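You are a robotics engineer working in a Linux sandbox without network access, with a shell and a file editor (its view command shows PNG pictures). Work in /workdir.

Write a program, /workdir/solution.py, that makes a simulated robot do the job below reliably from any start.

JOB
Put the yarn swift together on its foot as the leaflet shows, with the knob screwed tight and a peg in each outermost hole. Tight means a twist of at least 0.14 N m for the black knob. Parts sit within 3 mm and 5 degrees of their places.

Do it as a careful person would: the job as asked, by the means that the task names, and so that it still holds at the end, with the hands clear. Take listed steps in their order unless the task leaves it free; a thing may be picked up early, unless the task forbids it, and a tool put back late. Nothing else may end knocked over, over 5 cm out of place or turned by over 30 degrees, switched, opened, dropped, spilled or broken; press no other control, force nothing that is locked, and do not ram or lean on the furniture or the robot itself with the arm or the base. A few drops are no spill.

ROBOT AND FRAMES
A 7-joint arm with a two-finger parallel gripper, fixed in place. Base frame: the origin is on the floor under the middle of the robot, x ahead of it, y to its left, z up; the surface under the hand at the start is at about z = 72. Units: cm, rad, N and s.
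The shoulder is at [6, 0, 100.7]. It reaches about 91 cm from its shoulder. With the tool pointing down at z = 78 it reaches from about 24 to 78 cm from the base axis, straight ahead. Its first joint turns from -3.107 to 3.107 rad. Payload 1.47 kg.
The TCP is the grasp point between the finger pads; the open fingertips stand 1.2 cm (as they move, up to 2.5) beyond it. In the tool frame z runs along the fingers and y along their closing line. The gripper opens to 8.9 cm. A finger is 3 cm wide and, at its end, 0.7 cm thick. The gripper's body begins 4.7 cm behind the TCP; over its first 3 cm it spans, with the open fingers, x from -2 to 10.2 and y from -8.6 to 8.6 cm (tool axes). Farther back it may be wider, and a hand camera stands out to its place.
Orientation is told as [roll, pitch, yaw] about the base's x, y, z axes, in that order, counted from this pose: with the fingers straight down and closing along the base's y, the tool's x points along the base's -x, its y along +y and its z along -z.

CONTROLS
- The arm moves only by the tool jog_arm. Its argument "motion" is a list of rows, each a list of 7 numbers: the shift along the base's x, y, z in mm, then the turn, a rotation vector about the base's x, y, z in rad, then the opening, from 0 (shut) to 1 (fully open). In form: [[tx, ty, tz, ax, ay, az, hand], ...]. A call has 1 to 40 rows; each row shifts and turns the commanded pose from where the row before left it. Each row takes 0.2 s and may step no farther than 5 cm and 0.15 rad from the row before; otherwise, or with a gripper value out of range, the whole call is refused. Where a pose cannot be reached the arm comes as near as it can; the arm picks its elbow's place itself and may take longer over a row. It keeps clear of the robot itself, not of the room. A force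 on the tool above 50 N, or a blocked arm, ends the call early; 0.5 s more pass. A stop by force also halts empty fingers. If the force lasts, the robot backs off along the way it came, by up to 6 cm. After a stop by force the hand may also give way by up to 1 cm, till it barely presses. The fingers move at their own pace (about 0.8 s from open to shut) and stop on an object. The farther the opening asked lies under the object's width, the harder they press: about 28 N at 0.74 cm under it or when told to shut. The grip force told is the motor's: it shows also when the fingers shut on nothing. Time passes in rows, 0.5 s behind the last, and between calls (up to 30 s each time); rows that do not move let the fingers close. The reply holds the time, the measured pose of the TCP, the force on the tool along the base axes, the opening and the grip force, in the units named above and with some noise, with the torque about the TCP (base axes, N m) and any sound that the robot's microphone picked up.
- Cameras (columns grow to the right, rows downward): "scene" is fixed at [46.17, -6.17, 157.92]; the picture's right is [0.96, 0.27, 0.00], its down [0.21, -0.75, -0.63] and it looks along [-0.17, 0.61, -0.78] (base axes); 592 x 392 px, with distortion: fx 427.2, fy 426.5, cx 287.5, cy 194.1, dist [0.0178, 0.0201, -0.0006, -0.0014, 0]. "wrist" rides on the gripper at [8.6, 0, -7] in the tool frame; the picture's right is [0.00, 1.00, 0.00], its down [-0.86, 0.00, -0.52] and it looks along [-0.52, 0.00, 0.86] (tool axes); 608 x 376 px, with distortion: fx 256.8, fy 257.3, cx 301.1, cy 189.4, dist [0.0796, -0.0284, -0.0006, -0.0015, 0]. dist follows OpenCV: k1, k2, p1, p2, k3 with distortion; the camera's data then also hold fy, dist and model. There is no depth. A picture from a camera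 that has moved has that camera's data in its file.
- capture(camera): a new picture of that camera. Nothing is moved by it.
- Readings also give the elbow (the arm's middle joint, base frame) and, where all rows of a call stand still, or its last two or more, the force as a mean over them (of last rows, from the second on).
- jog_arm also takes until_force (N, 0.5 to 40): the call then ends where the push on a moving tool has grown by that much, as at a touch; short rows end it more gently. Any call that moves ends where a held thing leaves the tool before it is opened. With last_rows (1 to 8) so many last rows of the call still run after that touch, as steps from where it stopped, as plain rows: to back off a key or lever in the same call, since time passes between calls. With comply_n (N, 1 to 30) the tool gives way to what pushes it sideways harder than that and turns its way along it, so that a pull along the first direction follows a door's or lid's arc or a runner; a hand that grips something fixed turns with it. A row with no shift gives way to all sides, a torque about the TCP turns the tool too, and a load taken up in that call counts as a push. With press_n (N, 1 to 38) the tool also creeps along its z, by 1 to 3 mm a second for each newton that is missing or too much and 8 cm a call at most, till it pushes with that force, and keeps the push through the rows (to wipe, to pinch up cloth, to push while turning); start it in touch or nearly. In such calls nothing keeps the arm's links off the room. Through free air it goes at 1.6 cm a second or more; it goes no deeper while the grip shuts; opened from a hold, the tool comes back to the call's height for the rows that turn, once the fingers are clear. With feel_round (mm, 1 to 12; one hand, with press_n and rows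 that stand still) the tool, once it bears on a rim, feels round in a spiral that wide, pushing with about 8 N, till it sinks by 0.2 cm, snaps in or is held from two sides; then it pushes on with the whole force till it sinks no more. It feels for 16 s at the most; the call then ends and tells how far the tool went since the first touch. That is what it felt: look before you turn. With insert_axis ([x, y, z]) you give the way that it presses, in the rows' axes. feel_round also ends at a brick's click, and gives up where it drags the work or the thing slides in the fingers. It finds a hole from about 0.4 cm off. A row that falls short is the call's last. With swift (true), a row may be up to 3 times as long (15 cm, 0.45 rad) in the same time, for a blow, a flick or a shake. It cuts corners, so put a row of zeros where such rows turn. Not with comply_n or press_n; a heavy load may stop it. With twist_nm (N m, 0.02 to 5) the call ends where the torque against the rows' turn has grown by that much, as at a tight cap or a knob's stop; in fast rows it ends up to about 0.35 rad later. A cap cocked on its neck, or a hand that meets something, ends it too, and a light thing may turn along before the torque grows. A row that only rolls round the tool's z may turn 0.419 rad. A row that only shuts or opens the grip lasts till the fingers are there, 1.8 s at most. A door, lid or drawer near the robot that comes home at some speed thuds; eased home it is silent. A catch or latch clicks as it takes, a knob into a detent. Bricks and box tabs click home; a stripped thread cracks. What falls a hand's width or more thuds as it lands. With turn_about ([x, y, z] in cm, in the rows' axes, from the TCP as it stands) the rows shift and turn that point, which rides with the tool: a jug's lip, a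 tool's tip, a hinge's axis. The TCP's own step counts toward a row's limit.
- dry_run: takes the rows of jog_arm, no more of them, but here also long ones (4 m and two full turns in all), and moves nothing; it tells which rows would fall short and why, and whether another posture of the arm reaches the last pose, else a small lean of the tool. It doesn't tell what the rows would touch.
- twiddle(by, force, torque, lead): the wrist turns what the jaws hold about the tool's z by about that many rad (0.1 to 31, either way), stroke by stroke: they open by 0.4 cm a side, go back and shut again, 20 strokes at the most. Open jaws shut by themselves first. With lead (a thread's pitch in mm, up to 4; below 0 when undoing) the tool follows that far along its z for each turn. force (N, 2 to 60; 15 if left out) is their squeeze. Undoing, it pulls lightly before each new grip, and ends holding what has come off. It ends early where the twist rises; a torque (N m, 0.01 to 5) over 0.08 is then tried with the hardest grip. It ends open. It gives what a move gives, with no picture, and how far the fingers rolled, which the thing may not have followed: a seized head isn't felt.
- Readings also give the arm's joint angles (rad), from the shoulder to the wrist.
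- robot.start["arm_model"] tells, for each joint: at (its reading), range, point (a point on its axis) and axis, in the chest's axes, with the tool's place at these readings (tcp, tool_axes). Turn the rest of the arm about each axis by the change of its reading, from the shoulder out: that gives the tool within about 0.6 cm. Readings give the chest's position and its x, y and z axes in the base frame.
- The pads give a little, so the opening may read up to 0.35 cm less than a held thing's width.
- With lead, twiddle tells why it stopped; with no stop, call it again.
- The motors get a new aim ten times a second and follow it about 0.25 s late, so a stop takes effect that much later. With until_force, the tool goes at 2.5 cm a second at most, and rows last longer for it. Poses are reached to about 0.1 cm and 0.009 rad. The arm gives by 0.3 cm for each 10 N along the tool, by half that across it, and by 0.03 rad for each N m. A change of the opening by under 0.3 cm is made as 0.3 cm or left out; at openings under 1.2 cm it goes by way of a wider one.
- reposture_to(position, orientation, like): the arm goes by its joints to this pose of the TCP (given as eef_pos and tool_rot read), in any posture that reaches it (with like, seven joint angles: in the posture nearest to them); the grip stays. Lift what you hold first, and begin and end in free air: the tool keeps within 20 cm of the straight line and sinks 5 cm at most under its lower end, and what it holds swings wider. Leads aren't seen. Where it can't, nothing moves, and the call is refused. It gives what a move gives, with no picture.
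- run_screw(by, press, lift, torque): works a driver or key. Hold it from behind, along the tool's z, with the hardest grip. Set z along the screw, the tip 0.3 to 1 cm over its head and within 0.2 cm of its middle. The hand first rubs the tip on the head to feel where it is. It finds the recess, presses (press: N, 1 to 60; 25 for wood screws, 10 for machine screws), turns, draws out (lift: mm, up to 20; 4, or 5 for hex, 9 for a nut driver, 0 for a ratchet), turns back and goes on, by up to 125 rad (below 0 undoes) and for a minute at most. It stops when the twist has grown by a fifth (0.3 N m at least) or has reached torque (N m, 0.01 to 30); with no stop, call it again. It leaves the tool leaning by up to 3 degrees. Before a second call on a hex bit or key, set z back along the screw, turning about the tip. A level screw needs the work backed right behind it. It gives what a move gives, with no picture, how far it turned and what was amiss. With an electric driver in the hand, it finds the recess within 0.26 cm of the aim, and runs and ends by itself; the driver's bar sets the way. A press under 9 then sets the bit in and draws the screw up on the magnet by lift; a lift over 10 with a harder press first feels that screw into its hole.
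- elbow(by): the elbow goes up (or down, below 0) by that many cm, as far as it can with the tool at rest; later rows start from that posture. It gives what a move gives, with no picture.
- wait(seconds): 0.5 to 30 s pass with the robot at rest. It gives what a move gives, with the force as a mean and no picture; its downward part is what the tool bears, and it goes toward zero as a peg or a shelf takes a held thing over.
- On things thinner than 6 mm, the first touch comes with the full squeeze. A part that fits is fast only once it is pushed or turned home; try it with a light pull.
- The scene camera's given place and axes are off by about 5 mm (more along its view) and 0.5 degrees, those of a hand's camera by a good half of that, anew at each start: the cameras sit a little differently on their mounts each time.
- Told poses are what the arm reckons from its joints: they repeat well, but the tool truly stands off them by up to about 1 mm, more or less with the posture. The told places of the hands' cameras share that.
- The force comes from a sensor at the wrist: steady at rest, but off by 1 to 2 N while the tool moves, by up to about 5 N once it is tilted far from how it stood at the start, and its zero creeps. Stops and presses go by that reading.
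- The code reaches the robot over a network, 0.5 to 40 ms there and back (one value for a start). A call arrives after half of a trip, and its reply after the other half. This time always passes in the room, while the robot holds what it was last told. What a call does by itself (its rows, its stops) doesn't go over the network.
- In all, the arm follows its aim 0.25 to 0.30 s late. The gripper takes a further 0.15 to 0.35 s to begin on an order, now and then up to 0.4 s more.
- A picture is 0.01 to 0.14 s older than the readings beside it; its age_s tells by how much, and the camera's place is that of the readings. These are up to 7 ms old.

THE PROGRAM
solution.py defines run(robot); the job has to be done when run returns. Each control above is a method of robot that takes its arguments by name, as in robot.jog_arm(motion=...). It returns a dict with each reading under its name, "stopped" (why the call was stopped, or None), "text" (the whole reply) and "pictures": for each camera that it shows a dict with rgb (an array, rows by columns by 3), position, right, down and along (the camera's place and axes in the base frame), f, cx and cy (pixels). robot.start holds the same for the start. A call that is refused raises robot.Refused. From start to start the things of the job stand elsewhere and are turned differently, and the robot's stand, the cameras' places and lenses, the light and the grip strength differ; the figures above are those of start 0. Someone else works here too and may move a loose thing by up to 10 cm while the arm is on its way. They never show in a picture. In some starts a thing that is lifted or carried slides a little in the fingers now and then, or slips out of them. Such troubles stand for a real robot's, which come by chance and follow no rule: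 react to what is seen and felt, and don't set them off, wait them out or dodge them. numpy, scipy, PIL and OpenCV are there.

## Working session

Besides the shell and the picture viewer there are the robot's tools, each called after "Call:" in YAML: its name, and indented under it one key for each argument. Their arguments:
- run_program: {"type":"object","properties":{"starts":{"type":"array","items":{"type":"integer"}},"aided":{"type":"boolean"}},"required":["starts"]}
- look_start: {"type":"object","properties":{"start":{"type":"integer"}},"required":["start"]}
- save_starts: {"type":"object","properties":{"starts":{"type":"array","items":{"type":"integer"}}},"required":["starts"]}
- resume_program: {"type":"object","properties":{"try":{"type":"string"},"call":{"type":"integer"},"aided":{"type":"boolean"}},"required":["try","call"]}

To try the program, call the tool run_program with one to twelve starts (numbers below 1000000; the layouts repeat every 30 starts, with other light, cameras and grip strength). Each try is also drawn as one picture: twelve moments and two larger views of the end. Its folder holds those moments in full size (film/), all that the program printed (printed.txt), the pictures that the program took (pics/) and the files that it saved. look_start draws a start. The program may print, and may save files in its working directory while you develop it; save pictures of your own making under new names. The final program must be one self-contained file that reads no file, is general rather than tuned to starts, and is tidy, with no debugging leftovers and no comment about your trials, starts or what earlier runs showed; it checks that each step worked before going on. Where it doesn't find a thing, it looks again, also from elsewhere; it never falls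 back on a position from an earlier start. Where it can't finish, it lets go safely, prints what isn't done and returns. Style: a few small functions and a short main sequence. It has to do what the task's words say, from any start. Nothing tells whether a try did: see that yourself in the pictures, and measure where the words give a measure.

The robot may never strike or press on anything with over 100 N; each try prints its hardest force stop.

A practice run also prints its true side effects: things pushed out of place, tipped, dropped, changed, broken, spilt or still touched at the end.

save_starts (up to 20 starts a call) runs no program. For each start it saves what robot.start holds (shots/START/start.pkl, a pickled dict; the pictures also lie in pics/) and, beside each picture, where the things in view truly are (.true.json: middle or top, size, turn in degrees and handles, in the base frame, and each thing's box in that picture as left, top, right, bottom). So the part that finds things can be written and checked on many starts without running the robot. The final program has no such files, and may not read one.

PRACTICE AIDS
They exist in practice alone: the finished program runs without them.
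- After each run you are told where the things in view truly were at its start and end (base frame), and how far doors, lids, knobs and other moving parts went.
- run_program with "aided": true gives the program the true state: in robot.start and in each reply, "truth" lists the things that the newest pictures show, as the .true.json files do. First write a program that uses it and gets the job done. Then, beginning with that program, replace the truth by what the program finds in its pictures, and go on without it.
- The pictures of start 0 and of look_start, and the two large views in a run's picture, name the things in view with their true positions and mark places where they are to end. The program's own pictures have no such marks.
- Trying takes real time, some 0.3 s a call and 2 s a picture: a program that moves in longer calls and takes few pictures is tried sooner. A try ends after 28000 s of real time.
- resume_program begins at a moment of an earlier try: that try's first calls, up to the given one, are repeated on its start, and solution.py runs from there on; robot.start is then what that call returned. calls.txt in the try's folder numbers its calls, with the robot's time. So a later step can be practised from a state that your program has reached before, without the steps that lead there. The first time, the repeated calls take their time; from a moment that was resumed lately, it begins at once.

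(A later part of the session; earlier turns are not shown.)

```bash
cd /workdir && cat src/g_steps.py
```

```text
# ------------------------------------------------------------------ taking and fitting parts

IN_HAND = {"washer": [0.3, 0.3, 0.3, 0, 0, 0], "knob": [0.3, 0.3, 0.1, 0, 0, 0], "peg": [0.1, 0.05, 0.2, 0.05, 0.05, 0],
           **dict.fromkeys(ARMS, [0.5, 0.05, 0.4, 0, 0.07, 0.005])}
PEG_AS_GRIPPED = [0.08, 0.06, 0.02, 0.03, 0.03, 0]
# Heights above its seat: where a part meets its mate, and under which it has passed every edge.
ENTRY = {"washer": 3.5, "dark": 3.0, "pale": 2.1, "knob": 1.1, "peg": TENON}
CLEAR = {"washer": 0.8, "dark": 0.6, "pale": 0.5}
PEG_STAGES = (0.55, 0.9, 1.44)  # depths; the last leaves the peg a hair above its seat, neither dropped nor pressed
MOST_SAG = 0.2
# Offsets to try, with x toward the camera. An arm's place in the fingers is least sure along its length.
RINGS = np.array([radius * heading(a) for radius, count in ((0.0, 2), (0.08, 2), (0.16, 6), (0.32, 12))
                  for a in np.linspace(0, 2 * np.pi, count, endpoint=False)])
SEARCH = {"washer": RINGS, "knob": RINGS[:3], "peg": RINGS, **dict.fromkeys(ARMS, RINGS * (-2, 1, 1))}


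def approach(hand, bench, part, seats=None):
    """Measure a loose part from both sides and check it from just above. Returns the grip and that last picture."""
    grip = best_grip(bench, part, seats)[1]
    if grip is None:
        raise Trouble(f"no room to take the {part.kind}")
    views = [look_from(hand, bench, grip.raised(10).nudged([0, side, 0, 0, 0, 0])) for side in (-7, 7)]
    part.pose, share = measure_loose(part, views, 0.6)
    grip = best_grip(bench, part, seats)[1]
    if share < 0.4 or grip is None:
        raise Trouble(f"the {part.kind} is not where it was")
    hand.opening = HOLD[part.kind][2]
    travel(hand, bench, grip.raised(LAST_LOOK))
    view = hand.look()
    if measure(part.kind, part.pose, [view], 0.1 * np.array(ON_TABLE[part.kind]), 0.3)[1] < 0.35:
        raise Trouble(f"the {part.kind} has moved")
    return grip, view


def pick(hand, bench, part, seats=None):
    """Take a loose part and lift it off. Beside a fallen peg, the fingertips may come down on the board."""
    grip = approach(hand, bench, part, seats)[0]
    if hand.lower(grip, force=5.0, step=0.3) and not (part.astray and hand.pose.at[2] < grip.at[2] + 0.3):
        raise Trouble(f"the fingers met something at the {part.kind}")
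    hand.open_to(0.0)
    if abs(hand.width - WIDTH[part.kind]) > 0.35:
        hand.open_to(HOLD[part.kind][2])
        raise Trouble(f"the fingers missed the {part.kind}")
    bench.loose.remove(part)
    hand.load = in_fingers(hand.pose, part)
    hand.as_gripped, hand.taken_from = hand.load.pose, hand.held
    hand.move(hand.pose.raised(3.0), step=1.0)


def upper_side(view, arm):
    """Where the face that belongs on top points, of an arm on its side. The dark arm's notch is in that face."""
    upper_edge = np.array([[[x, ARM_WIDTH / 2, z] for x in np.arange(-3.0, 3.1, 0.4)] for z in (0.45, 1.35)])
    colours = view.read(view.rgb, view.project(arm.pose.place(upper_edge)))
    wood = np.median(colours[:, [0, 1, 2, -3, -2, -1]], axis=1, keepdims=True)
    cut = np.linalg.norm(colours[:, 6:10] - wood, axis=2).mean(1)
    return arm.pose.axes[:, 2] * (1 if (cut[1] > cut[0]) == (arm.kind == "dark") else -1)


def tip_over(hand, bench, arm):
    """Lay flat an arm that has fallen on its side: roll it over its lower edge, so far that it topples."""
    away = -upper_side(approach(hand, bench, arm)[1], arm)
    edge = flat(at_height(arm.pose.place(ARM_HEIGHT / 2 * UP) + ARM_HEIGHT / 2 * away, TABLE), bearing(away))
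    grips = [tool([-ARM_HEIGHT / 2, along, 1.6 + fingertip(ARM_HEIGHT)], side * np.pi / 2)
             for along in (-5, 5, -10, 10, -14, 14) for side in (-1, 1)]
    ways = [[edge.nudged([0, 0, 0.2 * roll, 0, roll, 0]) @ grip for roll in np.linspace(0, 0.8, 5)] for grip in grips]
    way = best_way(bench, hand.opening, bench.obstacles(but=arm), ways)
    travel(hand, bench, way[0].raised(3.0))
    if hand.lower(way[0]):
        raise Trouble(f"the fingers met something at the {arm.kind}")
    hand.open_to(0.0)
    if abs(hand.width - ARM_HEIGHT) < 0.35:
        hand.follow(way, 0.3, until_force=8.0)
    hand.open_to(hand.width + 0.9)
    hand.move(hand.pose.nudged([0, 0, -3.0, 0, 0, 0]), step=0.3)


def sight_load(hand, view):
    """Measure how the part sits in the fingers, where it may have slid."""
    kind = hand.load.kind
    fits = [measure(kind, guess, [view], IN_HAND[kind], 0.7) for guess in (hand.pose @ hand.as_gripped, hand.held)]
    pose, share = max(fits, key=lambda fit: round(fit[1], 1))
    if share > 0.3:
        hand.load.pose = hand.pose.inverse() @ pose


def held_peg(hand, view):
    """Where the peg in the fingers is: as it was gripped, as it was last seen, or else slid far up."""
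    gripped, views = hand.pose @ hand.as_gripped, [view.whole()]
    fits = [measure("peg", gripped, views, IN_HAND["peg"], 0.7)]
    if fits[0][1] < 0.8:
        fits.append(measure("peg", hand.held, views, IN_HAND["peg"], 0.4))
        for x, up in product((-1, 0, 1), range(1, 6)):
            pose, share = measure("peg", gripped.nudged([x, 0, up, 0, 0, 0]), views, IN_HAND["peg"], 0.7)
            fits.append((pose, share - 0.15))
    return max(fits, key=lambda fit: fit[1])[0]


def sight_seat(hand, bench, seat):
    """Hold the load over its seat and measure both in one picture. Returns the seat's place in the room."""
    travel(hand, bench, (bench.cross @ seat @ hand.load.pose.inverse()).raised(HOVER[hand.load.kind]))
    view = hand.look()
    sight_load(hand, view)
    sight_cross(bench, [view])
    return bench.cross @ seat


def check_peg(hand, view):
    """A peg that has slid in the fingers cannot be aimed, for the camera does not tell how low it hangs."""
    seen = hand.pose.inverse() @ held_peg(hand, view)
    if np.linalg.norm(seen.at - hand.as_gripped.at) > 0.28:
        hand.load.pose = seen
        raise Trouble("the peg has slid in the fingers")


def look_down_hole(hand, bench, seat):
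    """A picture from where the held peg hangs over its seat, but does not cover the hole."""
    hover = (seat @ hand.load.pose.inverse()).raised(HOVER["peg"])
    travel(hand, bench, Pose(hover.at - 1.2 * heading(tool_angles(hover)[0]), hover.axes))
    return hand.look()


def centred_on_hole(view, seat):
    hole = centre_hole(view, seat.at + TENON * UP, np.eye(3))
    return Pose(hole - TENON * UP, seat.axes) if apart(hole, seat.at) < 0.5 else seat


def sight_hole(hand, bench, seat):
    """As sight_seat, for a peg. Its arm is measured alone, as the two have play. A shade outward helps the peg in."""
    view = look_down_hole(hand, bench, bench.cross @ seat)
    check_peg(hand, view)
    pose, share = measure("peg", hand.pose @ hand.as_gripped, [view.whole()], PEG_AS_GRIPPED, 0.4)
    if share > 0.3:
        seen = hand.pose.inverse() @ pose
        hand.load.pose = Pose(seen.at + (hand.as_gripped.at - seen.at) * [0.5, 0, 0.5], seen.axes)
    to_arm = flat(0 * UP, bearing(seat.at))
    arm, share = measure("pale", bench.cross @ to_arm, [view], [0.1, 0.1, 0, 0, 0, 0.2])
    if share > 0.4:
        bench.cross = arm @ to_arm.inverse()
    hole = centred_on_hole(view, bench.cross @ seat)
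    return Pose(hole.at + 0.02 * heading(bearing(hole.at - bench.cross.at)), hole.axes)


def let_go(hand):
    """Slacken the grip first, so that the load settles between the pads and does not bounce."""
    opening = HOLD[hand.load.kind][2]
    hand.open_to(hand.width - 0.1)
    hand.open_to(opening)


def sink(hand, goal):
    """Lower the load until it is at goal or gets no farther. Returns how high above goal it stays."""
    height = hand.held.at[2] - goal.at[2]
    for _ in range(4):
        before, touched = height, hand.lower(hand.pose.raised(-height), force=3.0)
        height = hand.held.at[2] - goal.at[2]
        if not touched or not 0.15 < height < before - 0.15:
            break
    return height


def slip_on(hand, goal):
    """Slide the washer or an arm down the spindle, which has a step in it."""
    kind = hand.load.kind
    for _ in range(3):
        height = sink(hand, goal)
        if not CLEAR[kind] < height < ENTRY[kind] - 0.5:
            return height < CLEAR[kind]
        hand.feel_round(1.5)
    return False


def set_on_thread(hand, goal):
    """Lower the knob over the spindle's tip. Caught on top of that, it stays 4 mm higher."""
    highest = KNOB_ON_THREAD + 0.2 - goal.at[2]
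    if sink(hand, goal) > highest:
        hand.feel_round(3.0)
    return sink(hand, goal) < highest and hand.is_held()


def guide_in(hand, goal, hub):
    """Lower a peg in stages, watching its arm. That yields to the least push, and tosses pegs if it springs back."""
    arm, level = flat(hub, bearing(goal.at - hub)), hand.look_past_peg()
    check_peg(hand, level)
    for depth in PEG_STAGES:
        hand.lower(hand.pose.raised(CROSS_TOP - depth - hand.held.at[2]), force=2.5, step=0.08)
        sag = sag_between(level, hand.look_past_peg(), arm)
        if sag > MOST_SAG and depth < PEG_STAGES[-1]:
            return False
    if sag > MOST_SAG:
        hand.move(hand.pose.raised(sag), step=0.05)
    return True


def insert(hand, bench, seats):
    """Carry the load to the best of its seats and lower it in, trying round about if it misses."""
    kind, seat = hand.load.kind, best_seat(bench, hand.load, seats)[1]
    for offset in SEARCH[kind]:
        goal = (sight_hole if kind == "peg" else sight_seat)(hand, bench, seat)
        goal.at += flat(0 * UP, tool_angles(hand.pose)[0]).place(offset)
        hand.bring(goal.raised(ENTRY[kind] + 0.4))
        lower_in = {"knob": set_on_thread, "peg": partial(guide_in, hub=bench.cross.at)}.get(kind, slip_on)
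        if lower_in(hand, goal):
            let_go(hand)
            return
        hand.move(hand.pose.raised(goal.at[2] + ENTRY[kind] + 0.6 - hand.held.at[2]), step=0.1)
    raise Trouble(f"the {kind} does not find its seat")


def tighten(hand, bench):
    """Screw the knob down from straight above until the twist rises."""
    knob = Part("knob", flat(at_height(bench.cross.at, KNOB_ON_THREAD)))
    grip = grip_at(knob, tool_angles(hand.pose)[0], 0.0)
    hand.move(grip, step=0.5)
    hand.move(grip)
    for _ in range(5):
        hand.order("twiddle", by=15.0, force=15.0, torque=TIGHT, lead=1.25)
        hand.opening = HOLD["knob"][2]
        if hand.width < WIDTH["knob"] - 0.7:
            raise Trouble("the knob is not on the spindle")
        if "torque asked" in (hand.reading["stopped"] or ""):
            return
    raise Stuck("the knob does not come tight")


def is_filled(bench, hole):
    return any(apart(hole, peg.pose.at) < 1 for peg in of_kind(bench.fitted, "peg"))


def next_hole(bench):
    """An empty outermost hole: opposite a lone peg, so that the cross stays level, and the one by the block last."""
    holes = PLACES["peg"]
    last = np.argmin(apart(bench.cross.place(holes), np.mean(bench.sockets, axis=0)))
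    filled = [is_filled(bench, hole) for hole in holes]
    empty = [k for k in (last + np.array([1, 3, 2, 0])) % 4 if not filled[k]]
    return holes[max(empty, key=lambda k: filled[(k + 2) % 4])]


def fit(hand, bench, kind):
    """Take a part of a kind and set it in; or else make one ready to be taken."""
    loose = sorted(of_kind(bench.loose, kind), key=lambda part: (part.pose.is_fallen, -best_grip(bench, part)[0]))
    first, ready = loose[0], [part for part in loose if not part.astray]
    hemmed_in = [peg for peg in loose if ready and is_hemmed_in(bench, peg)]
    if hemmed_in:
        return rake_out(hand, bench, hemmed_in[0], ready[0])
    awkward = kind == "knob" or kind == "peg" and (first.pose.is_fallen or best_grip(bench, first)[0] < 0)
    if awkward and uncover(hand, bench, first):
        return
    if first.astray:
        return (stand_up if kind == "peg" else tip_over)(hand, bench, first)
    seats = seats_at(kind, next_hole(bench) if kind == "peg" else PLACES[kind][0])
    pick(hand, bench, max(ready, key=lambda part: best_grip(bench, part, seats)[0]), seats)
    insert(hand, bench, seats)
    if kind == "knob":
        tighten(hand, bench)


def cross_merit(bench, angle, wanted):
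    """How well a cross at this angle keeps clear of pegs and loose arms and lets the hand get at a wanted part."""
    both = [Part(kind, seats_at(kind, 0 * UP)[0]) for kind in ARMS]
    trial = replace(bench, cross=flat(bench.cross.at, angle), fitted=both + of_kind(bench.fitted, "knob", "peg"),
                    loose=of_kind(bench.loose, "peg", "knob"))
    arms = np.vstack([arm.bulk(trial.cross) for arm in both])
    to_pegs = min([gaps(arms, peg.bulk())[0].min() for peg in upright(bench.loose)], default=9.0)
    dark = both[0].bulk(trial.cross)
    to_pale = min([gaps(dark, pale.bulk())[0].min() for pale in of_kind(bench.loose, "pale")], default=9.0)
    farther = apart(trial.cross.place(hole_points("cross")), SHOULDER).max() - apart(bench.foot.at, SHOULDER)
    to_wanted = min(best_grip(trial, wanted)[0] / 0.7, gaps(arms, wanted.bulk())[0].min() / 2) if wanted else 1.0
    return min(to_pegs / 3, to_pale / 1.5, to_wanted, 1.0) + 0.01 * to_pegs - 0.02 * (farther - 12)


def best_cross(bench, knob):
    return max((cross_merit(bench, angle, knob), angle) for angle in np.radians(np.arange(0, 180, 7.5)))


def swing_cross(hand, bench, angle):
    """Turn the cross, which spins freely, with an arm between the open fingers; best with one that bears no peg."""
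    hand.opening = HOLD["pale"][2]
    hub = bench.cross.raised(0.5 + fingertip(hand.opening)).at

    def arc(hole, radius, flip):
        play = np.sign(angle - bench.cross.angle) * (hand.opening - ARM_WIDTH) / 2 / radius
        angles = bearing(hole) + np.linspace(bench.cross.angle, angle + play, 8)
        return [tool(hub + radius * heading(a), a + flip) for a in angles]

    bare = [arc(hole, HOLES[-2], flip) for hole in PLACES["peg"] for flip in (0, np.pi) if not is_filled(bench, hole)]
    near_hub = [arc(hole, HOLES[-3], np.pi) for hole in PLACES["peg"]]
    way = best_way(bench, hand.opening, replace(bench, fitted=[]).obstacles(), bare, near_hub)
    travel(hand, bench, way[0].raised(3.0))
    if hand.lower(way[0]) or hand.follow(way, 0.3, until_force=5.0):
        raise Trouble("the cross does not turn")
    bench.cross = flat(bench.cross.at, angle)


def uncover(hand, bench, part):
    """Swing the cross if it keeps the hand from a part, but past no standing peg. Returns whether it was swung."""
    now = bench.cross.angle
    angles, least = [now], min(cross_merit(bench, now, None), 0.4)
    if cross_merit(bench, now, part) < 0.5:
        for side in (-1, 1):
            swing = now + side * np.radians(range(10, 91, 5))
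            angles += takewhile(lambda a: cross_merit(bench, a, None) > least, swing)
    best = max(angles, key=lambda a: cross_merit(bench, a, part) - 0.1 * abs(a - now) - 0.2 * (a != now))
    if best != now:
        swing_cross(hand, bench, best)
    return best != now


def free_spot(bench, size, distances):
    """The middle of a patch of bare table of this radius, at one of the distances from the foot, between the arms."""
    spots = [at_height(bench.cross.place(distance * heading(angle)), TABLE) for distance in distances
             for angle in np.radians([a + b for a in (45, 135, 225, 315) for b in (-12, 0, 12)])]
    disc = np.array([size * share * heading(angle) for share in (0.33, 0.67, 1.0) for angle in SPINS[::3]])

    def merit(spot):
        table, seen = np.sum([view.sample(["table"], spot + disc) for view in bench.views], axis=0)
        room = gaps(Part("knob", flat(spot)).bulk(), bench.obstacles())[0].min()
        to_leaflet = -bench.leaflet.local(spot)[0] - size
        bare = table.sum() / max(seen.sum(), 1)
        return 10 * bare + 0.3 * min(room, to_leaflet - 1.5, size + 0.5) - 0.02 * apart(spot, SHOULDER)

    return max(spots, key=merit)


def felt_tip(hand, z):
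    """The peg's pose in the fingers, given that its tip bears on something at height z. The camera told its direction."""
    sight = hand.held.at - hand.pose.place(CAMERA)
    return hand.pose.inverse() @ Pose(hand.held.at + sight * (z - hand.held.at[2]) / sight[2], hand.held.axes)


def put_in_block(hand, bench, spot):
    """Stand the peg in the block's hole at a spot. A miss tells how low the peg hangs, which mends the aim."""
    socket = next((Pose(hole, spot.axes) for hole in bench.sockets if apart(hole, spot.at) < 1.5), spot)
    for _ in range(3):
        view = look_down_hole(hand, bench, socket)
        hand.load.pose = hand.pose.inverse() @ held_peg(hand, view)
        hole = centred_on_hole(view, socket)
        hand.bring(hole.raised(TENON + 1.2))
        if sink(hand, hole) > 0.3:
            hand.load.pose = felt_tip(hand, hole.at[2] + TENON)
            hand.bring(hole.raised(TENON + 0.5))
            if sink(hand, hole) > 0.5:
                hand.feel_round(3.0)
        if hand.held.at[2] < hole.at[2] + 0.5:
            return


def put_down(hand, bench, spot):
    """Set the load down at a pose."""
    if hand.load.kind == "peg" and not spot.is_fallen:
        put_in_block(hand, bench, spot)
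    else:
        travel(hand, bench, (spot @ hand.load.pose.inverse()).raised(3.0))
        sink(hand, spot)
    let_go(hand)


def stand_up(hand, bench, peg):
    """Put a stray peg back into the block. If the grip is unfit for that, lay it where there is more room."""
    pick(hand, bench, peg)
    grip, spot = hand.load.pose.inverse(), free_spot(bench, 8.0, range(22, 29, 2))
    as_it_lay = flat(peg.pose.place(PEG_LENGTH / 2 * UP) - PEG_RADIUS * UP).inverse() @ hand.taken_from
    stood = [Part("peg", flat(socket, spin)) for socket in bench.sockets for spin in SPINS]
    laid = [Part("peg", flat(spot, spin) @ as_it_lay) for spin in SPINS if as_it_lay.is_fallen]
    standing = [[peg.pose @ grip, peg.pose.raised(HOVER["peg"]) @ grip] for peg in stood if not bench.covers(peg)]
    lying = [[peg.pose @ grip, grip_at(peg, *slant)] for peg in laid if not bench.covers(peg) for slant in slants(peg)]
    put_down(hand, bench, best_way(bench, HOLD["peg"][2], bench.obstacles(), standing, lying)[0] @ hand.load.pose)


def is_hemmed_in(bench, peg):
    """Whether a peg lies so near the foot that the hand has no room for it, however the cross stands."""
    return peg.pose.is_fallen and max(apart(peg.pose.place([0 * UP, PEG_LENGTH * UP]), bench.foot.at)) < 15.0


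def rake_out(hand, bench, peg, rake):
    """Roll a fallen peg away from the foot with the tip of another."""
    away = np.cross(UP, peg.pose.axes[:, 2])
    away *= np.sign(away @ (peg.pose.at - bench.foot.at))
    behind = [Part("peg", flat(at_height(peg.pose.place(along * UP) - 1.5 * away, TABLE + 0.3)))
              for along in (5.0, 0.6, PEG_HEAD)]
    start = max(behind, key=lambda tip: min(apart(tip.pose.at, bench.foot.at), 6.9)
                + 0.01 * cross_merit(bench, bench.cross.angle, tip))
    if uncover(hand, bench, start):
        return
    pick(hand, bench, rake)
    stroke, grip = 15.0 - (start.pose.at - bench.foot.at) @ away, hand.load.pose.inverse()
    ways = [[flat(start.pose.at + length * away, spin) @ grip for length in (0, stroke, stroke - 2)] for spin in SPINS]
    way = best_way(bench, HOLD["peg"][2], replace(bench, fitted=of_kind(bench.fitted, "knob", "peg")).obstacles(), ways)
    travel(hand, bench, way[0].raised(8.0))
    if not hand.lower(way[0], force=2.5):
        hand.follow(way, 0.3, until_force=3.0)


def move_aside(hand, bench, part):
    pick(hand, bench, part)
    put_down(hand, bench, Pose(free_spot(bench, 4.5, range(11, 20, 2)), hand.held.axes))


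def free_hand(hand, bench):
    """Put back what the hand still holds, or else lower it until it bears on something; then draw the hand up."""
    with suppress(Trouble):
        if hand.load:
            put_down(hand, bench, hand.taken_from)
    with suppress(Trouble):
        if hand.load:
            sink(hand, flat(at_height(hand.held.at, TABLE)))
            let_go(hand)
    hand.follow([hand.pose.raised(4.0)], step=1.0)


def attempt(step, hand, bench, what):
    """Run a step, and leave the hand empty and clear whatever comes of it."""
    try:
        step(hand, bench, what)
    except Trouble as trouble:
        print(f"{trouble}; looking again")
    finally:
        free_hand(hand, bench)


def lay_out_cross(hand, bench):
    """Choose how the cross is to stand; move the knob aside if it would be in the way."""
    best_merit, best_angle = best_cross(bench, None)
    for _ in range(3):
        knob = of_kind(bench.loose, "knob")[0]
        merit, angle = best_cross(bench, knob)
        if merit > min(0.8, best_merit - 0.1):
            break
        bench.cross = flat(bench.cross.at, best_angle)
        attempt(move_aside, hand, bench, knob)
        survey(hand, bench)
    bench.cross = flat(bench.cross.at, angle)


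def fit_all(hand, bench, kind):
    """Fit the parts of a kind until the pictures show them seated."""
    for _ in range(10 * KIT[kind]):
        attempt(fit, hand, bench, kind)
        survey(hand, bench, kind)
        if len(of_kind(bench.fitted, kind)) == KIT[kind]:
            return
    raise Stuck(f"the {kind} does not go into its place")


def run(robot):
    hand, to_fit = Hand(robot), list(KIT)
    try:
        bench = get_bearings(hand)
        survey(hand, bench)
        for kind in KIT:
            if kind == "dark":
                lay_out_cross(hand, bench)
            fit_all(hand, bench, kind)
            to_fit.remove(kind)
        print("The swift is put together.")
    except (Stuck, Trouble) as cause:
        print(f"Not done: {', '.join(to_fit)} ({cause})")
```

```bash
cd /workdir && cp -r src tmp/src_120 && ls runs/120_start420 && cat runs/120_start420/printed.txt | tail -30 && wc -l runs/120_start420/log.txt && tail -150 runs/120_start420/log.txt | cut -c1-220
```

```text
calls.txt
film
film.png
log.txt
pics
pics.pkl
printed.txt
solution.py
0.5 calls 16 [48.1, 37.6, 77.5] 0
-0.5 calls 16 [50.6, 34.8, 77.5] 0
0.9 calls 17 [50.9, 40.0, 77.5] 0
-0.9 calls 22 [53.5, 37.1, 77.5] 0
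0.3 calls 28 [48.0, 37.6, 77.5] 0
-0.3 calls 9 [50.7, 34.7, 77.5] 0
0.7 calls 15 [50.9, 40.1, 77.5] 0
-0.7 calls 16 [53.4, 37.2, 77.5] 0
1.2 calls 16 [48.1, 37.6, 77.5] 0
0.0 calls 16 [50.5, 34.7, 77.5] 0
0.4 calls 43 [52.8, 37.0, 77.5] 0
-0.4 calls 51 [50.1, 34.3, 77.5] 0
291 runs/120_start420/log.txt
  [196] pic 40 [53.57, 30.08, 92.56] [0.004, -0.004, -3.14]
    measure peg [53.45 37.07 72.5 ] ang 0.0 tilt 0.0 moved [-0.13 -0.04  0.  ] share 0.83 views 2 | err [ 0.05 -0.13  0.  ] truetilt 0
  [198] pic 41 [53.46, 37.11, 87.09] [-0.003, 0.003, -3.14]
    measure peg [53.44 37.05 72.5 ] ang 0.0 tilt 0.0 moved [-0.   -0.02  0.  ] share 0.89 views 1 | err [ 0.04 -0.15  0.  ] truetilt 0
  [199] jog_arm t=893.6 [53.44, 37.13, 82.65] F [-0.4, 0.2, -0.3] w 2.75    
put_down
  [203] pic 42 [52.29, 37.15, 86.68] [0.002, 0.0, 3.138]
    measure peg [52.26 37.1  76.58] ang 179.8 tilt 0.2 moved [-0.06 -0.03  0.06] share 1.00 views 1 | err [ 0.07 -0.12  0.08] truetilt 0
    centred_on_hole [53.42 37.08 72.5 ] shift [-0.12  0.01  0.  ] False
  [209] jog_arm t=912.5 [53.82, 37.23, 84.17] F [-0.2, 0.8, -0.2] w 1.72 stopped in row 16: TOUCH   
  [210] jog_arm t=913.7 [53.81, 37.22, 84.12] F [-0.2, 0.6, -0.6] w 1.72 stopped in row 3: TOUCH   
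  [213] jog_arm t=920.0 [53.44, 37.2, 82.68] F [-0.4, 0.5, -0.1] w 1.72 stopped in row 14: TOUCH   
    let_go peg [53.42 37.08 72.56] F [-0.4, 0.5, -0.1]
  [217] pic 43 [53.45, 37.15, 86.68] [0.009, 0.0, 3.138]
PRINT -0.7 calls 16 [53.4, 37.2, 77.5] 0
pick peg
  [219] pic 44 [48.07, 44.44, 92.61] [0.0, 0.0, -3.142]
  [221] pic 45 [48.06, 30.46, 92.57] [0.0, 0.0, -3.142]
    measure peg [47.97 37.42 72.5 ] ang 0.0 tilt 0.0 moved [-0.1  -0.02  0.  ] share 0.85 views 2 | err [-0.03 -0.08  0.  ] truetilt 0
  [223] pic 46 [47.96, 37.47, 87.07] [0.0, 0.0, -3.142]
    measure peg [47.95 37.42 72.5 ] ang 0.0 tilt 0.0 moved [-0.02 -0.    0.  ] share 0.99 views 1 | err [-0.05 -0.08  0.  ] truetilt 0
  [224] jog_arm t=937.6 [47.98, 37.46, 82.6] F [-0.2, 0.2, -0.8] w 2.75    
put_down
  [228] pic 47 [47.07, 37.46, 86.57] [0.0, 0.0, -3.142]
    measure peg [47.08 37.47 76.5 ] ang 180.0 tilt 0.4 moved [0.01 0.01 0.04] share 1.00 views 1 | err [ 0.06 -0.06 -0.  ] truetilt 1
    centred_on_hole [48.06 37.47 72.5 ] shift [-0.16  0.    0.  ] False
  [233] jog_arm t=951.2 [47.52, 37.59, 84.08] F [-0.4, 0.2, -0.2] w 1.72 stopped in row 4: TOUCH   
  [238] jog_arm t=961.9 [48.18, 37.48, 82.66] F [-0.4, 0.3, -0.3] w 1.72    
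    let_go peg [48.09 37.44 72.58] F [-0.4, 0.3, -0.3]
  [242] pic 48 [48.16, 37.55, 86.65] [0.002, -0.004, -3.14]
PRINT 1.2 calls 16 [48.1, 37.6, 77.5] 0
pick peg
  [244] pic 49 [50.61, 41.64, 92.57] [0.002, -0.004, -3.14]
  [246] pic 50 [50.71, 27.74, 92.63] [0.001, 0.0, -3.14]
    measure peg [50.69 34.6  72.5 ] ang 0.0 tilt 0.0 moved [ 0.06 -0.12  0.  ] share 0.82 views 2 | err [ 0.09 -0.1   0.  ] truetilt 0
  [248] pic 51 [50.66, 34.56, 87.11] [0.003, 0.002, -2.44]
    measure peg [50.7  34.58 72.5 ] ang 0.0 tilt 0.0 moved [ 0.01 -0.01  0.  ] share 0.82 views 1 | err [ 0.1  -0.12  0.  ] truetilt 0
  [249] jog_arm t=980.5 [50.69, 34.6, 82.6] F [-0.4, 0.2, -0.6] w 2.79    
put_down
  [253] pic 52 [49.71, 33.8, 86.64] [0.0, -0.002, -2.449]
    measure peg [49.7  33.78 76.56] ang -140.3 tilt 0.4 moved [-0.03 -0.04  0.02] share 0.89 views 1 | err [ 0.02 -0.14 -0.04] truetilt 1
    centred_on_hole [50.55 34.53 72.5 ] shift [-0.1  -0.05  0.  ] False
  [263] jog_arm t=1007.7 [50.49, 34.54, 82.62] F [-0.6, 0.6, -0.5] w 1.68    
    let_go peg [50.55 34.53 72.54] F [-0.6, 0.6, -0.5]
  [267] pic 53 [50.49, 34.57, 86.61] [0.003, 0.005, -2.447]
PRINT 0.0 calls 16 [50.5, 34.7, 77.5] 0
pick peg
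  [269] pic 54 [50.79, 46.88, 92.57] [0.002, 0.096, -3.14]
  [271] pic 55 [50.85, 32.96, 92.59] [0.0, 0.099, -3.141]
    measure peg [50.84 39.92 72.5 ] ang 0.0 tilt 0.0 moved [-0.05  0.01  0.  ] share 0.89 views 2 | err [ 0.04 -0.08  0.  ] truetilt 0
  [273] pic 56 [50.89, 39.9, 87.14] [-0.002, 0.004, 3.14]
    measure peg [50.83 39.93 72.5 ] ang 0.0 tilt 0.0 moved [-0.01  0.01  0.  ] share 1.00 views 1 | err [ 0.03 -0.07  0.  ] truetilt 0
  [274] jog_arm t=1026.3 [50.87, 39.9, 82.66] F [-0.7, 0.5, -0.5] w 2.79    
put_down
  [278] pic 57 [49.91, 39.95, 86.6] [0.002, -0.002, 3.141]
    measure peg [49.94 40.02 76.48] ang 180.0 tilt 0.8 moved [0.04 0.09 0.04] share 0.99 views 1 | err [-0.   -0.14 -0.02] truetilt 1
    centred_on_hole [50.92 39.96 72.5 ] shift [-0.14  0.02  0.  ] False
  [282] jog_arm t=1041.5 [50.69, 39.96, 82.62] F [-0.4, 0.2, 0.0] w 1.68 stopped in row 17: TOUCH   
  [283] jog_arm t=1042.7 [50.66, 39.96, 82.62] F [-0.6, 0.5, 0.1] w 1.68 stopped in row 3: TOUCH   
  [286] jog_arm t=1047.4 [50.17, 39.95, 82.65] F [-0.6, 0.1, 0.0] w 1.68 stopped in row 6: TOUCH   
  [287] jog_arm t=1048.5 [50.18, 39.95, 82.65] F [-0.1, 0.5, -0.3] w 1.72 stopped in row 3: TOUCH   
  [288] jog_arm t=1065.7 [50.33, 40.04, 82.28] F [-0.8, 0.9, 2.7] w 1.68    [0.12, 0.06, -0.35]
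  [290] pic 58 [49.1, 39.79, 84.86] [0.019, -0.017, -3.124]
    measure peg [49.02 39.6  75.03] ang -179.0 tilt 1.0 moved [0.08 0.   0.32] share 1.00 views 1 | err [-0.09 -0.12 -0.08] truetilt 1
    centred_on_hole [51.06 39.95 72.5 ] shift [0. 0. 0.] True
  [294] jog_arm t=1075.7 [51.02, 40.06, 83.76] F [-0.5, 0.1, 0.2] w 1.72 stopped in row 8: TOUCH   
  [295] jog_arm t=1077.0 [51.05, 40.07, 83.76] F [-0.5, 0.2, -0.2] w 1.72 stopped in row 4: TOUCH   
  [300] jog_arm t=1085.5 [51.34, 40.07, 83.79] F [-0.2, 0.5, -0.2] w 1.68 stopped in row 6: TOUCH   
  [301] jog_arm t=1086.8 [51.36, 40.09, 83.78] F [-0.3, -0.1, 0.0] w 1.72 stopped in row 4: TOUCH   
  [302] jog_arm t=1103.9 [51.14, 39.88, 83.35] F [-0.4, -0.6, 3.5] w 1.68    [-0.16, -0.19, -0.41]
  [304] pic 59 [50.01, 40.03, 85.97] [0.0, -0.023, 3.12]
    measure peg [49.51 39.96 75.92] ang 178.8 tilt 2.6 moved [-0.28 -0.08  0.11] share 0.69 views 1 | err [-0.17 -0.12 -0.68] truetilt 0
    measure peg [49.89 39.96 76.52] ang 178.8 tilt 0.6 moved [0.12 0.03 0.3 ] share 0.99 views 1 | err [-0.07 -0.13 -0.08] truetilt 0
    measure peg [50.28 39.93 77.25] ang 178.8 tilt 3.5 moved [-0.53 -0.08  0.45] share 0.81 views 1 | err [ 0.68 -0.15  0.64] truetilt 0
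    measure peg [50.35 39.91 77.39] ang 178.7 tilt 4.1 moved [-0.48 -0.1  -0.41] share 0.73 views 1 | err [ 0.81 -0.15  0.77] truetilt 0
    measure peg [51.19 39.88 78.81] ang 178.8 tilt 1.2 moved [ 0.34 -0.13  0.01] share 0.52 views 1 | err [ 1.2  -0.16  2.2 ] truetilt 0
    measure peg [51.61 39.82 79.8 ] ang 178.8 tilt 3.5 moved [ 0.74 -0.19  0.  ] share 0.37 views 1 | err [ 1.42 -0.19  3.19] truetilt 0
    measure peg [51.06 39.76 80.69] ang 178.8 tilt 1.5 moved [ 0.18 -0.25 -0.1 ] share 0.51 views 1 | err [ 1.15 -0.21  4.09] truetilt 0
    measure peg [49.98 39.95 76.66] ang 178.8 tilt 0.2 moved [ 0.17 -0.08 -0.15] share 0.98 views 1 | err [ 0.08 -0.13  0.06] truetilt 0
    measure peg [50.69 39.91 77.88] ang 178.8 tilt 4.1 moved [ 0.86 -0.12  0.07] share 0.73 views 1 | err [ 0.43 -0.14  1.26] truetilt 0
    measure peg [49.88 39.95 78.98] ang 178.8 tilt 0.7 moved [ 0.04 -0.08  0.17] share 0.54 views 1 | err [ 0.04 -0.12  2.38] truetilt 0
    measure peg [50.04 39.95 79.66] ang 178.8 tilt 0.3 moved [ 0.17 -0.08 -0.15] share 0.49 views 1 | err [ 0.15 -0.13  3.06] truetilt 0
    measure peg [50.04 39.96 80.73] ang 178.8 tilt 0.2 moved [ 0.16 -0.07 -0.08] share 0.48 views 1 | err [ 0.15 -0.13  4.13] truetilt 0
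    measure peg [48.94 39.98 77.22] ang 178.8 tilt 0.5 moved [ 0.13 -0.08  0.39] share 0.48 views 1 | err [-0.96 -0.08  0.62] truetilt 0
    measure peg [49.01 40.   77.78] ang 178.8 tilt 0.2 moved [ 0.19 -0.06 -0.05] share 0.55 views 1 | err [-0.89 -0.09  1.18] truetilt 0
    measure peg [49.11 39.98 78.76] ang 178.8 tilt 0.6 moved [ 0.26 -0.08 -0.07] share 0.46 views 1 | err [-0.82 -0.08  2.16] truetilt 0
    measure peg [49.2  39.98 79.76] ang 178.8 tilt 0.9 moved [ 0.33 -0.07 -0.07] share 0.48 views 1 | err [-0.77 -0.08  3.16] truetilt 0
    measure peg [49.6  39.97 80.72] ang 178.8 tilt 3.2 moved [ 0.72 -0.09 -0.11] share 0.46 views 1 | err [-0.57 -0.09  4.11] truetilt 0
    centred_on_hole [51.06 39.95 72.5 ] shift [0. 0. 0.] True
  [309] jog_arm t=1117.4 [51.06, 40.03, 83.38] F [-0.2, 0.4, 0.1] w 1.68 stopped in row 8: TOUCH   
  [310] jog_arm t=1118.6 [51.0, 40.02, 83.37] F [-0.3, 0.3, -0.1] w 1.64 stopped in row 3: TOUCH   
  [313] jog_arm t=1123.3 [51.33, 40.05, 83.34] F [-0.2, 0.3, -0.2] w 1.72 stopped in row 6: TOUCH   
  [314] jog_arm t=1124.6 [51.38, 40.07, 83.35] F [-0.2, 0.3, -0.4] w 1.68 stopped in row 4: TOUCH   
  [315] jog_arm t=1141.7 [51.21, 39.83, 82.98] F [0.2, -0.1, 3.9] w 1.68    [-0.14, -0.21, -0.37]
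    let_go peg [51.04 39.81 73.61] F [0.2, -0.1, 3.9]
  [319] pic 60 [51.1, 39.88, 86.77] [-0.009, -0.033, 3.141]
PRINT 0.4 calls 43 [52.8, 37.0, 77.5] 0
pick peg
  [321] pic 61 [53.45, 44.04, 92.55] [0.001, 0.0, 3.142]
  [323] pic 62 [53.48, 30.09, 92.59] [0.001, 0.0, 3.142]
    measure peg [52.82 36.88 72.5 ] ang 0.0 tilt 0.0 moved [-0.63 -0.19  0.  ] share 0.94 views 2 | err [ 0.02 -0.12  0.  ] truetilt 0
  [325] pic 63 [52.71, 36.98, 87.08] [0.0, -0.004, -1.751]
    measure peg [52.81 36.88 72.5 ] ang 0.0 tilt 0.0 moved [-0.01  0.    0.  ] share 0.95 views 1 | err [ 0.01 -0.12  0.  ] truetilt 0
  [326] jog_arm t=1161.9 [52.87, 36.84, 82.61] F [-0.3, 0.3, -0.2] w 2.83    
put_down
  [330] pic 64 [53.31, 35.85, 86.59] [-0.002, 0.005, -1.743]
    measure peg [53.26 35.97 76.47] ang -99.9 tilt 0.8 moved [-0.03  0.09 -0.01] share 0.96 views 1 | err [ 0.01 -0.09 -0.03] truetilt 1
    centred_on_hole [53.54 37.07 72.5 ] shift [0. 0. 0.] True
  [338] jog_arm t=1183.8 [53.53, 37.24, 84.11] F [0.1, 0.3, 0.2] w 1.68 stopped in row 12: TOUCH   
  [339] jog_arm t=1185.0 [53.52, 37.25, 84.11] F [-0.1, 0.6, -0.4] w 1.68 stopped in row 3: TOUCH   
  [343] jog_arm t=1191.6 [53.55, 37.09, 84.08] F [0.2, 0.5, 0.1] w 1.68 stopped in row 6: TOUCH   
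  [344] jog_arm t=1192.7 [53.56, 37.12, 84.08] F [0.2, 0.5, -0.1] w 1.68 stopped in row 3: TOUCH   
  [345] jog_arm t=1209.9 [53.81, 37.21, 83.71] F [-0.7, 0.7, 3.0] w 1.68    [0.23, 0.13, -0.38]
  [347] pic 65 [53.27, 35.76, 86.34] [0.007, -0.007, -1.721]
    measure peg [52.84 35.53 76.59] ang -98.6 tilt 3.0 moved [-0.48 -0.13  0.36] share 0.92 views 1 | err [-0.01 -0.18 -0.01] truetilt 3
    centred_on_hole [53.54 37.07 72.5 ] shift [0. 0. 0.] True
  [353] jog_arm t=1224.6 [53.42, 37.39, 83.71] F [-0.2, 0.2, 0.0] w 1.68 stopped in row 12: TOUCH   
  [354] jog_arm t=1225.7 [53.41, 37.36, 83.71] F [-0.3, 0.5, 0.0] w 1.68 stopped in row 3: TOUCH   
  [359] jog_arm t=1234.0 [53.36, 37.13, 83.72] F [0.0, 0.6, 0.3] w 1.68 stopped in row 5: TOUCH   
  [360] jog_arm t=1235.2 [53.36, 37.14, 83.72] F [-0.2, 0.4, 0.1] w 1.68 stopped in row 3: TOUCH   
  [361] jog_arm t=1252.3 [53.63, 37.32, 83.37] F [-1.7, 1.5, 4.5] w 1.68    [0.27, 0.13, -0.32]
  [363] pic 66 [53.23, 35.76, 85.94] [0.054, 0.019, -1.723]
    measure peg [53.33 35.5  76.09] ang -98.8 tilt 1.5 moved [-0.46 -0.35  0.24] share 0.50 views 1 | err [-0.   -0.08 -0.61] truetilt 3
    measure peg [53.27 35.3  76.57] ang -98.8 tilt 2.0 moved [-0.12 -0.38  0.34] share 0.87 views 1 | err [-0.02 -0.22 -0.14] truetilt 3
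    measure peg [53.55 36.65 77.31] ang -98.8 tilt 1.4 moved [-0.34 -0.18  0.46] share 0.52 views 1 | err [0.13 0.95 0.61] truetilt 3
    measure peg [53.45 36.22 78.24] ang -98.9 tilt 2.9 moved [-0.39 -0.6   0.39] share 0.58 views 1 | err [0.07 0.76 1.54] truetilt 3
    measure peg [53.48 36.36 78.5 ] ang -98.9 tilt 2.9 moved [-0.3  -0.46 -0.35] share 0.55 views 1 | err [0.08 0.89 1.8 ] truetilt 3
    measure peg [53.61 37.26 79.58] ang -98.6 tilt 3.6 moved [-0.12  0.45 -0.27] share 0.46 views 1 | err [0.13 1.3  2.87] truetilt 3
    measure peg [53.47 37.58 80.66] ang -98.6 tilt 5.0 moved [-0.2   0.77 -0.19] share 0.36 views 1 | err [0.05 1.45 3.94] truetilt 3
    measure peg [53.3  35.38 76.69] ang -98.8 tilt 2.5 moved [-0.44 -0.46 -0.15] share 0.85 views 1 | err [-0.01 -0.11 -0.01] truetilt 3
    measure peg [53.43 36.05 77.85] ang -98.7 tilt 2.3 moved [-0.26  0.22  0.01] share 0.52 views 1 | err [-0.01  0.2   1.14] truetilt 3
    measure peg [53.47 36.3  78.32] ang -98.6 tilt 3.3 moved [-0.16  0.47 -0.52] share 0.52 views 1 | err [0.01 0.36 1.61] truetilt 3
    measure peg [53.49 35.74 79.82] ang -98.8 tilt 2.5 moved [-0.09 -0.08 -0.02] share 0.33 views 1 | err [-0.03  0.05  3.11] truetilt 3
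    measure peg [53.51 36.34 80.76] ang -98.6 tilt 4.5 moved [-0.01  0.53 -0.08] share 0.30 views 1 | err [-0.05  0.34  4.05] truetilt 3
    measure peg [53.34 35.44 76.73] ang -98.6 tilt 4.0 moved [-0.25  0.59 -0.1 ] share 0.54 views 1 | err [-0.09 -0.59  0.02] truetilt 3
    measure peg [53.38 35.75 77.28] ang -98.6 tilt 5.5 moved [-0.15  0.9  -0.55] share 0.46 views 1 | err [-0.08 -0.41  0.56] truetilt 3
    measure peg [53.4  35.05 78.79] ang -98.7 tilt 3.0 moved [-0.08  0.21 -0.04] share 0.36 views 1 | err [-0.13 -0.78  2.08] truetilt 3
    measure peg [53.43 35.16 79.75] ang -98.6 tilt 3.8 moved [ 0.    0.33 -0.08] share 0.39 views 1 | err [-0.14 -0.73  3.04] truetilt 3
    measure peg [53.44 35.36 80.74] ang -98.6 tilt 4.9 moved [ 0.07  0.53 -0.08] share 0.30 views 1 | err [-0.16 -0.64  4.02] truetilt 3
    centred_on_hole [53.54 37.07 72.5 ] shift [0. 0. 0.] True
  [369] jog_arm t=1269.3 [53.5, 37.32, 83.3] F [0.2, 0.1, 0.3] w 1.68 stopped in row 12: TOUCH   
  [370] jog_arm t=1270.5 [53.49, 37.32, 83.3] F [0.0, 0.4, 0.3] w 1.68 stopped in row 3: TOUCH   
  [373] jog_arm t=1275.2 [53.6, 37.03, 83.29] F [0.0, 0.3, 0.4] w 1.68 stopped in row 6: TOUCH   
  [374] jog_arm t=1276.3 [53.59, 37.04, 83.29] F [0.2, 0.4, 0.4] w 1.68 stopped in row 3: TOUCH   
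  [375] jog_arm t=1293.4 [53.85, 37.18, 82.93] F [-1.6, 0.8, 4.4] w 1.64    [0.24, 0.11, -0.34]
    let_go peg [53.86 37.2  73.63] F [-1.6, 0.8, 4.4]
  [377] jog_arm t=1296.7 [53.85, 37.14, 82.91] F [0.3, 0.7, 0.1] w 2.83  ['heard: thud, thud']  
  [379] pic 67 [53.9, 37.02, 86.71] [0.045, 0.054, -1.742]
PRINT -0.4 calls 51 [50.1, 34.3, 77.5] 0
real 604 cpu 17 calls 379 pics 68
```

```bash
cd /workdir && cat src/e_hand.py && diff tmp/src_114/g_steps.py src/g_steps.py
```

```text
# ------------------------------------------------------------------ the hand

class Hand:
    """Moves, grips and takes pictures. What it holds, its load, is given in the tool frame."""

    def __init__(self, robot):
        self.robot, self.reading = robot, robot.start
        self.opening, self.mount = FULL_OPENING, np.zeros(6)
        self.load = self.as_gripped = self.taken_from = None

    @property
    def pose(self):
        roll, lean, yaw = self.reading["tool_rot"]
        return tool(self.reading["eef_pos"], yaw - np.pi, lean, roll)

    @property
    def width(self):
        return self.reading["gripper_width"]

    @property
    def held(self):
        return self.pose @ self.load.pose

    def order(self, control, **arguments):
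        try:
            self.reading = getattr(self.robot, control)(**arguments)
        except self.robot.Refused as refusal:
            raise Trouble(f"{control} was refused: {refusal}") from None

    def follow(self, corners, step, **options):
        """Go straight from corner to corner. Returns whether something stopped the hand."""
        poses = [self.pose]
        for corner in corners:
            poses += between(poses[-1], corner, step) + [corner]
        rows = [[*10 * (b.at - a.at), *Rotation.from_matrix(b.axes @ a.axes.T).as_rotvec(), self.opening / FULL_OPENING]
                for a, b in zip(poses, poses[1:] + poses[-1:])]
        for first in range(0, len(rows), 40):
            self.order("jog_arm", motion=np.array(rows[first:first + 40]).tolist(), **options)
            if self.load and self.width < WIDTH[self.load.kind] - 0.7:
                self.load = None
                raise Trouble("a part slipped out of the fingers")
            if self.reading["stopped"]:
                return True
        return False

    def move(self, *corners, step=3.5):
        if self.follow(corners, step) or np.linalg.norm(self.pose.at - corners[-1].at) > 1.0:
            raise Trouble("the hand did not get where it should")

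    def rise(self):
        """Go up to look over the table. There, turn back a wrist that is far round and raise an elbow that has sunk."""
        if abs(self.pose.at[2] - LOOKOUT) > 1.0:
            self.move(within_reach(Pose(at_height(self.pose.at, LOOKOUT), self.pose.axes)))
        upper_arm, wrist = itemgetter(2, 6)(self.reading["joint angles"])
        if abs(wrist) > 2.0:
            roll = (-wrist / 25 * self.pose.axes[:, 2]).tolist()
            self.order("jog_arm", motion=[[0.0] * 3 + roll + [self.opening / FULL_OPENING]] * 25)
        if abs(upper_arm) > 0.8:
            self.order("elbow", by=20.0)

    def swing_over(self, point):
        """Go by the joints to high above a point of the table, with the wrist in the middle of its range."""
        outward = float(bearing(point - SHOULDER))
        above = within_reach(tool(at_height(point, LOOKOUT), outward))
        self.order("reposture_to", position=above.at.tolist(), orientation=[0.0, 0.0, outward - np.pi],
                   like=[outward, 0.3, 0.0, 1.4, 0.0, 1.1, 0.0])

    def bring(self, goal):
        """Put the load exactly at a pose. The joints stick and overshoot, so correct by part of the error, in hops."""
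        self.move(goal.raised(0.3) @ self.load.pose.inverse(), step=1.5)
        for _ in range(8):
            nearer = Pose(self.pose.at + (goal.at - self.held.at) * [0.4, 0.4, 0.9], self.pose.axes)
            self.move(nearer.raised(0.3), nearer, step=0.2)
            if apart(goal.at, self.held.at) < 0.03:
                break

    def lower(self, goal, force=4.0, step=0.16):
        """Go down to a pose of the TCP, or until something is touched. Returns whether it was."""
        return self.follow([goal, goal], step, until_force=force)

    def feel_round(self, width_mm):
        """Ease the load over an edge of the spindle."""
        self.order("jog_arm", motion=[[0.0] * 7] * 3, press_n=4.0, feel_round=width_mm, insert_axis=[0, 0, -1])

    def is_held(self):
        """Whether the load resists a small push to either side."""
        rest = self.pose
        held = all(self.follow([rest.nudged([0, side, 0, 0, 0, 0])] * 2, 0.1, until_force=2.5) for side in (0.4, -0.4))
        self.move(rest)
        return held

    def open_to(self, opening):
        self.opening, self.load = opening, None
        self.order("jog_arm", motion=[[0.0] * 6 + [opening / FULL_OPENING]] * 3)

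    def look(self):
        view = View(self.robot.capture(camera="wrist")["pictures"]["wrist"], self.mount)
        for box in finger_boxes(self.width):
            view.hide(self.pose.place(list(product(*box))))
        return view

    def look_past_peg(self):
        view = self.look()
        view.hide(self.held.place(list(product((-1.0, 1.0), (-1.0, 1.0), (0.0, PEG_LENGTH)))))
        return view


def travel(hand, bench, goal):
    """Go to a pose over all that is in the way, and no higher. An arm is first drawn away from the leaflet."""
    corners, obstacles = [hand.pose, goal], bench.obstacles()
    if hand.load and hand.load.kind in ARMS:
        behind = bench.leaflet.axes[:, 0]
        corners.insert(1, Pose(hand.pose.at - max((hand.held.at - bench.foot.at) @ behind, 0) * behind, hand.pose.axes))
    level = [Pose(at_height(corner.at, max(hand.pose.at[2], goal.at[2])), corner.axes) for corner in corners]
    lift = 0.0
    for pose in [pose for start, end in zip(level, level[1:]) for pose in between(start, end, 1.5)]:
        lift = max(lift, lift_needed(*bench.hand_gaps(pose, max(hand.opening, round(hand.width)), obstacles)))
        if hand.load:
            lift = max(lift, lift_needed(*gaps(hand.load.bulk(pose), obstacles)))
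    hand.move(*[within_reach(corner.raised(lift)) for corner in level], goal)


def look_from(hand, bench, pose):
    """A picture from a pose, or from as near to it as there is room."""
    pose = within_reach(pose)
    travel(hand, bench, within_reach(pose.raised(lift_needed(*bench.hand_gaps(pose, hand.opening, bench.obstacles())))))
    return hand.look()
11c11
< PEG_STAGES = (0.55, 0.88, 1.38)  # depths; the last leaves the peg a hair above its seat, neither dropped nor pressed
---
> PEG_STAGES = (0.55, 0.9, 1.44)  # depths; the last leaves the peg a hair above its seat, neither dropped nor pressed
326c326,334
< def put_in_block(hand, bench, socket):
---
> def felt_tip(hand, z):
>     """The peg's pose in the fingers, given that its tip bears on something at height z. The camera told its direction."""
>     sight = hand.held.at - hand.pose.place(CAMERA)
>     return hand.pose.inverse() @ Pose(hand.held.at + sight * (z - hand.held.at[2]) / sight[2], hand.held.axes)
> 
> 
> def put_in_block(hand, bench, spot):
>     """Stand the peg in the block's hole at a spot. A miss tells how low the peg hangs, which mends the aim."""
>     socket = next((Pose(hole, spot.axes) for hole in bench.sockets if apart(hole, spot.at) < 1.5), spot)
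331,333c339,344
<         hand.bring(hole.raised(TENON + 0.8))
<         if sink(hand, hole) > 0.5:
<             hand.feel_round(3.0)
---
>         hand.bring(hole.raised(TENON + 1.2))
>         if sink(hand, hole) > 0.3:
>             hand.load.pose = felt_tip(hand, hole.at[2] + TENON)
>             hand.bring(hole.raised(TENON + 0.5))
>             if sink(hand, hole) > 0.5:
>                 hand.feel_round(3.0)
427c438
<     for _ in range(4 * KIT[kind] + 4):
---
>     for _ in range(10 * KIT[kind]):
```

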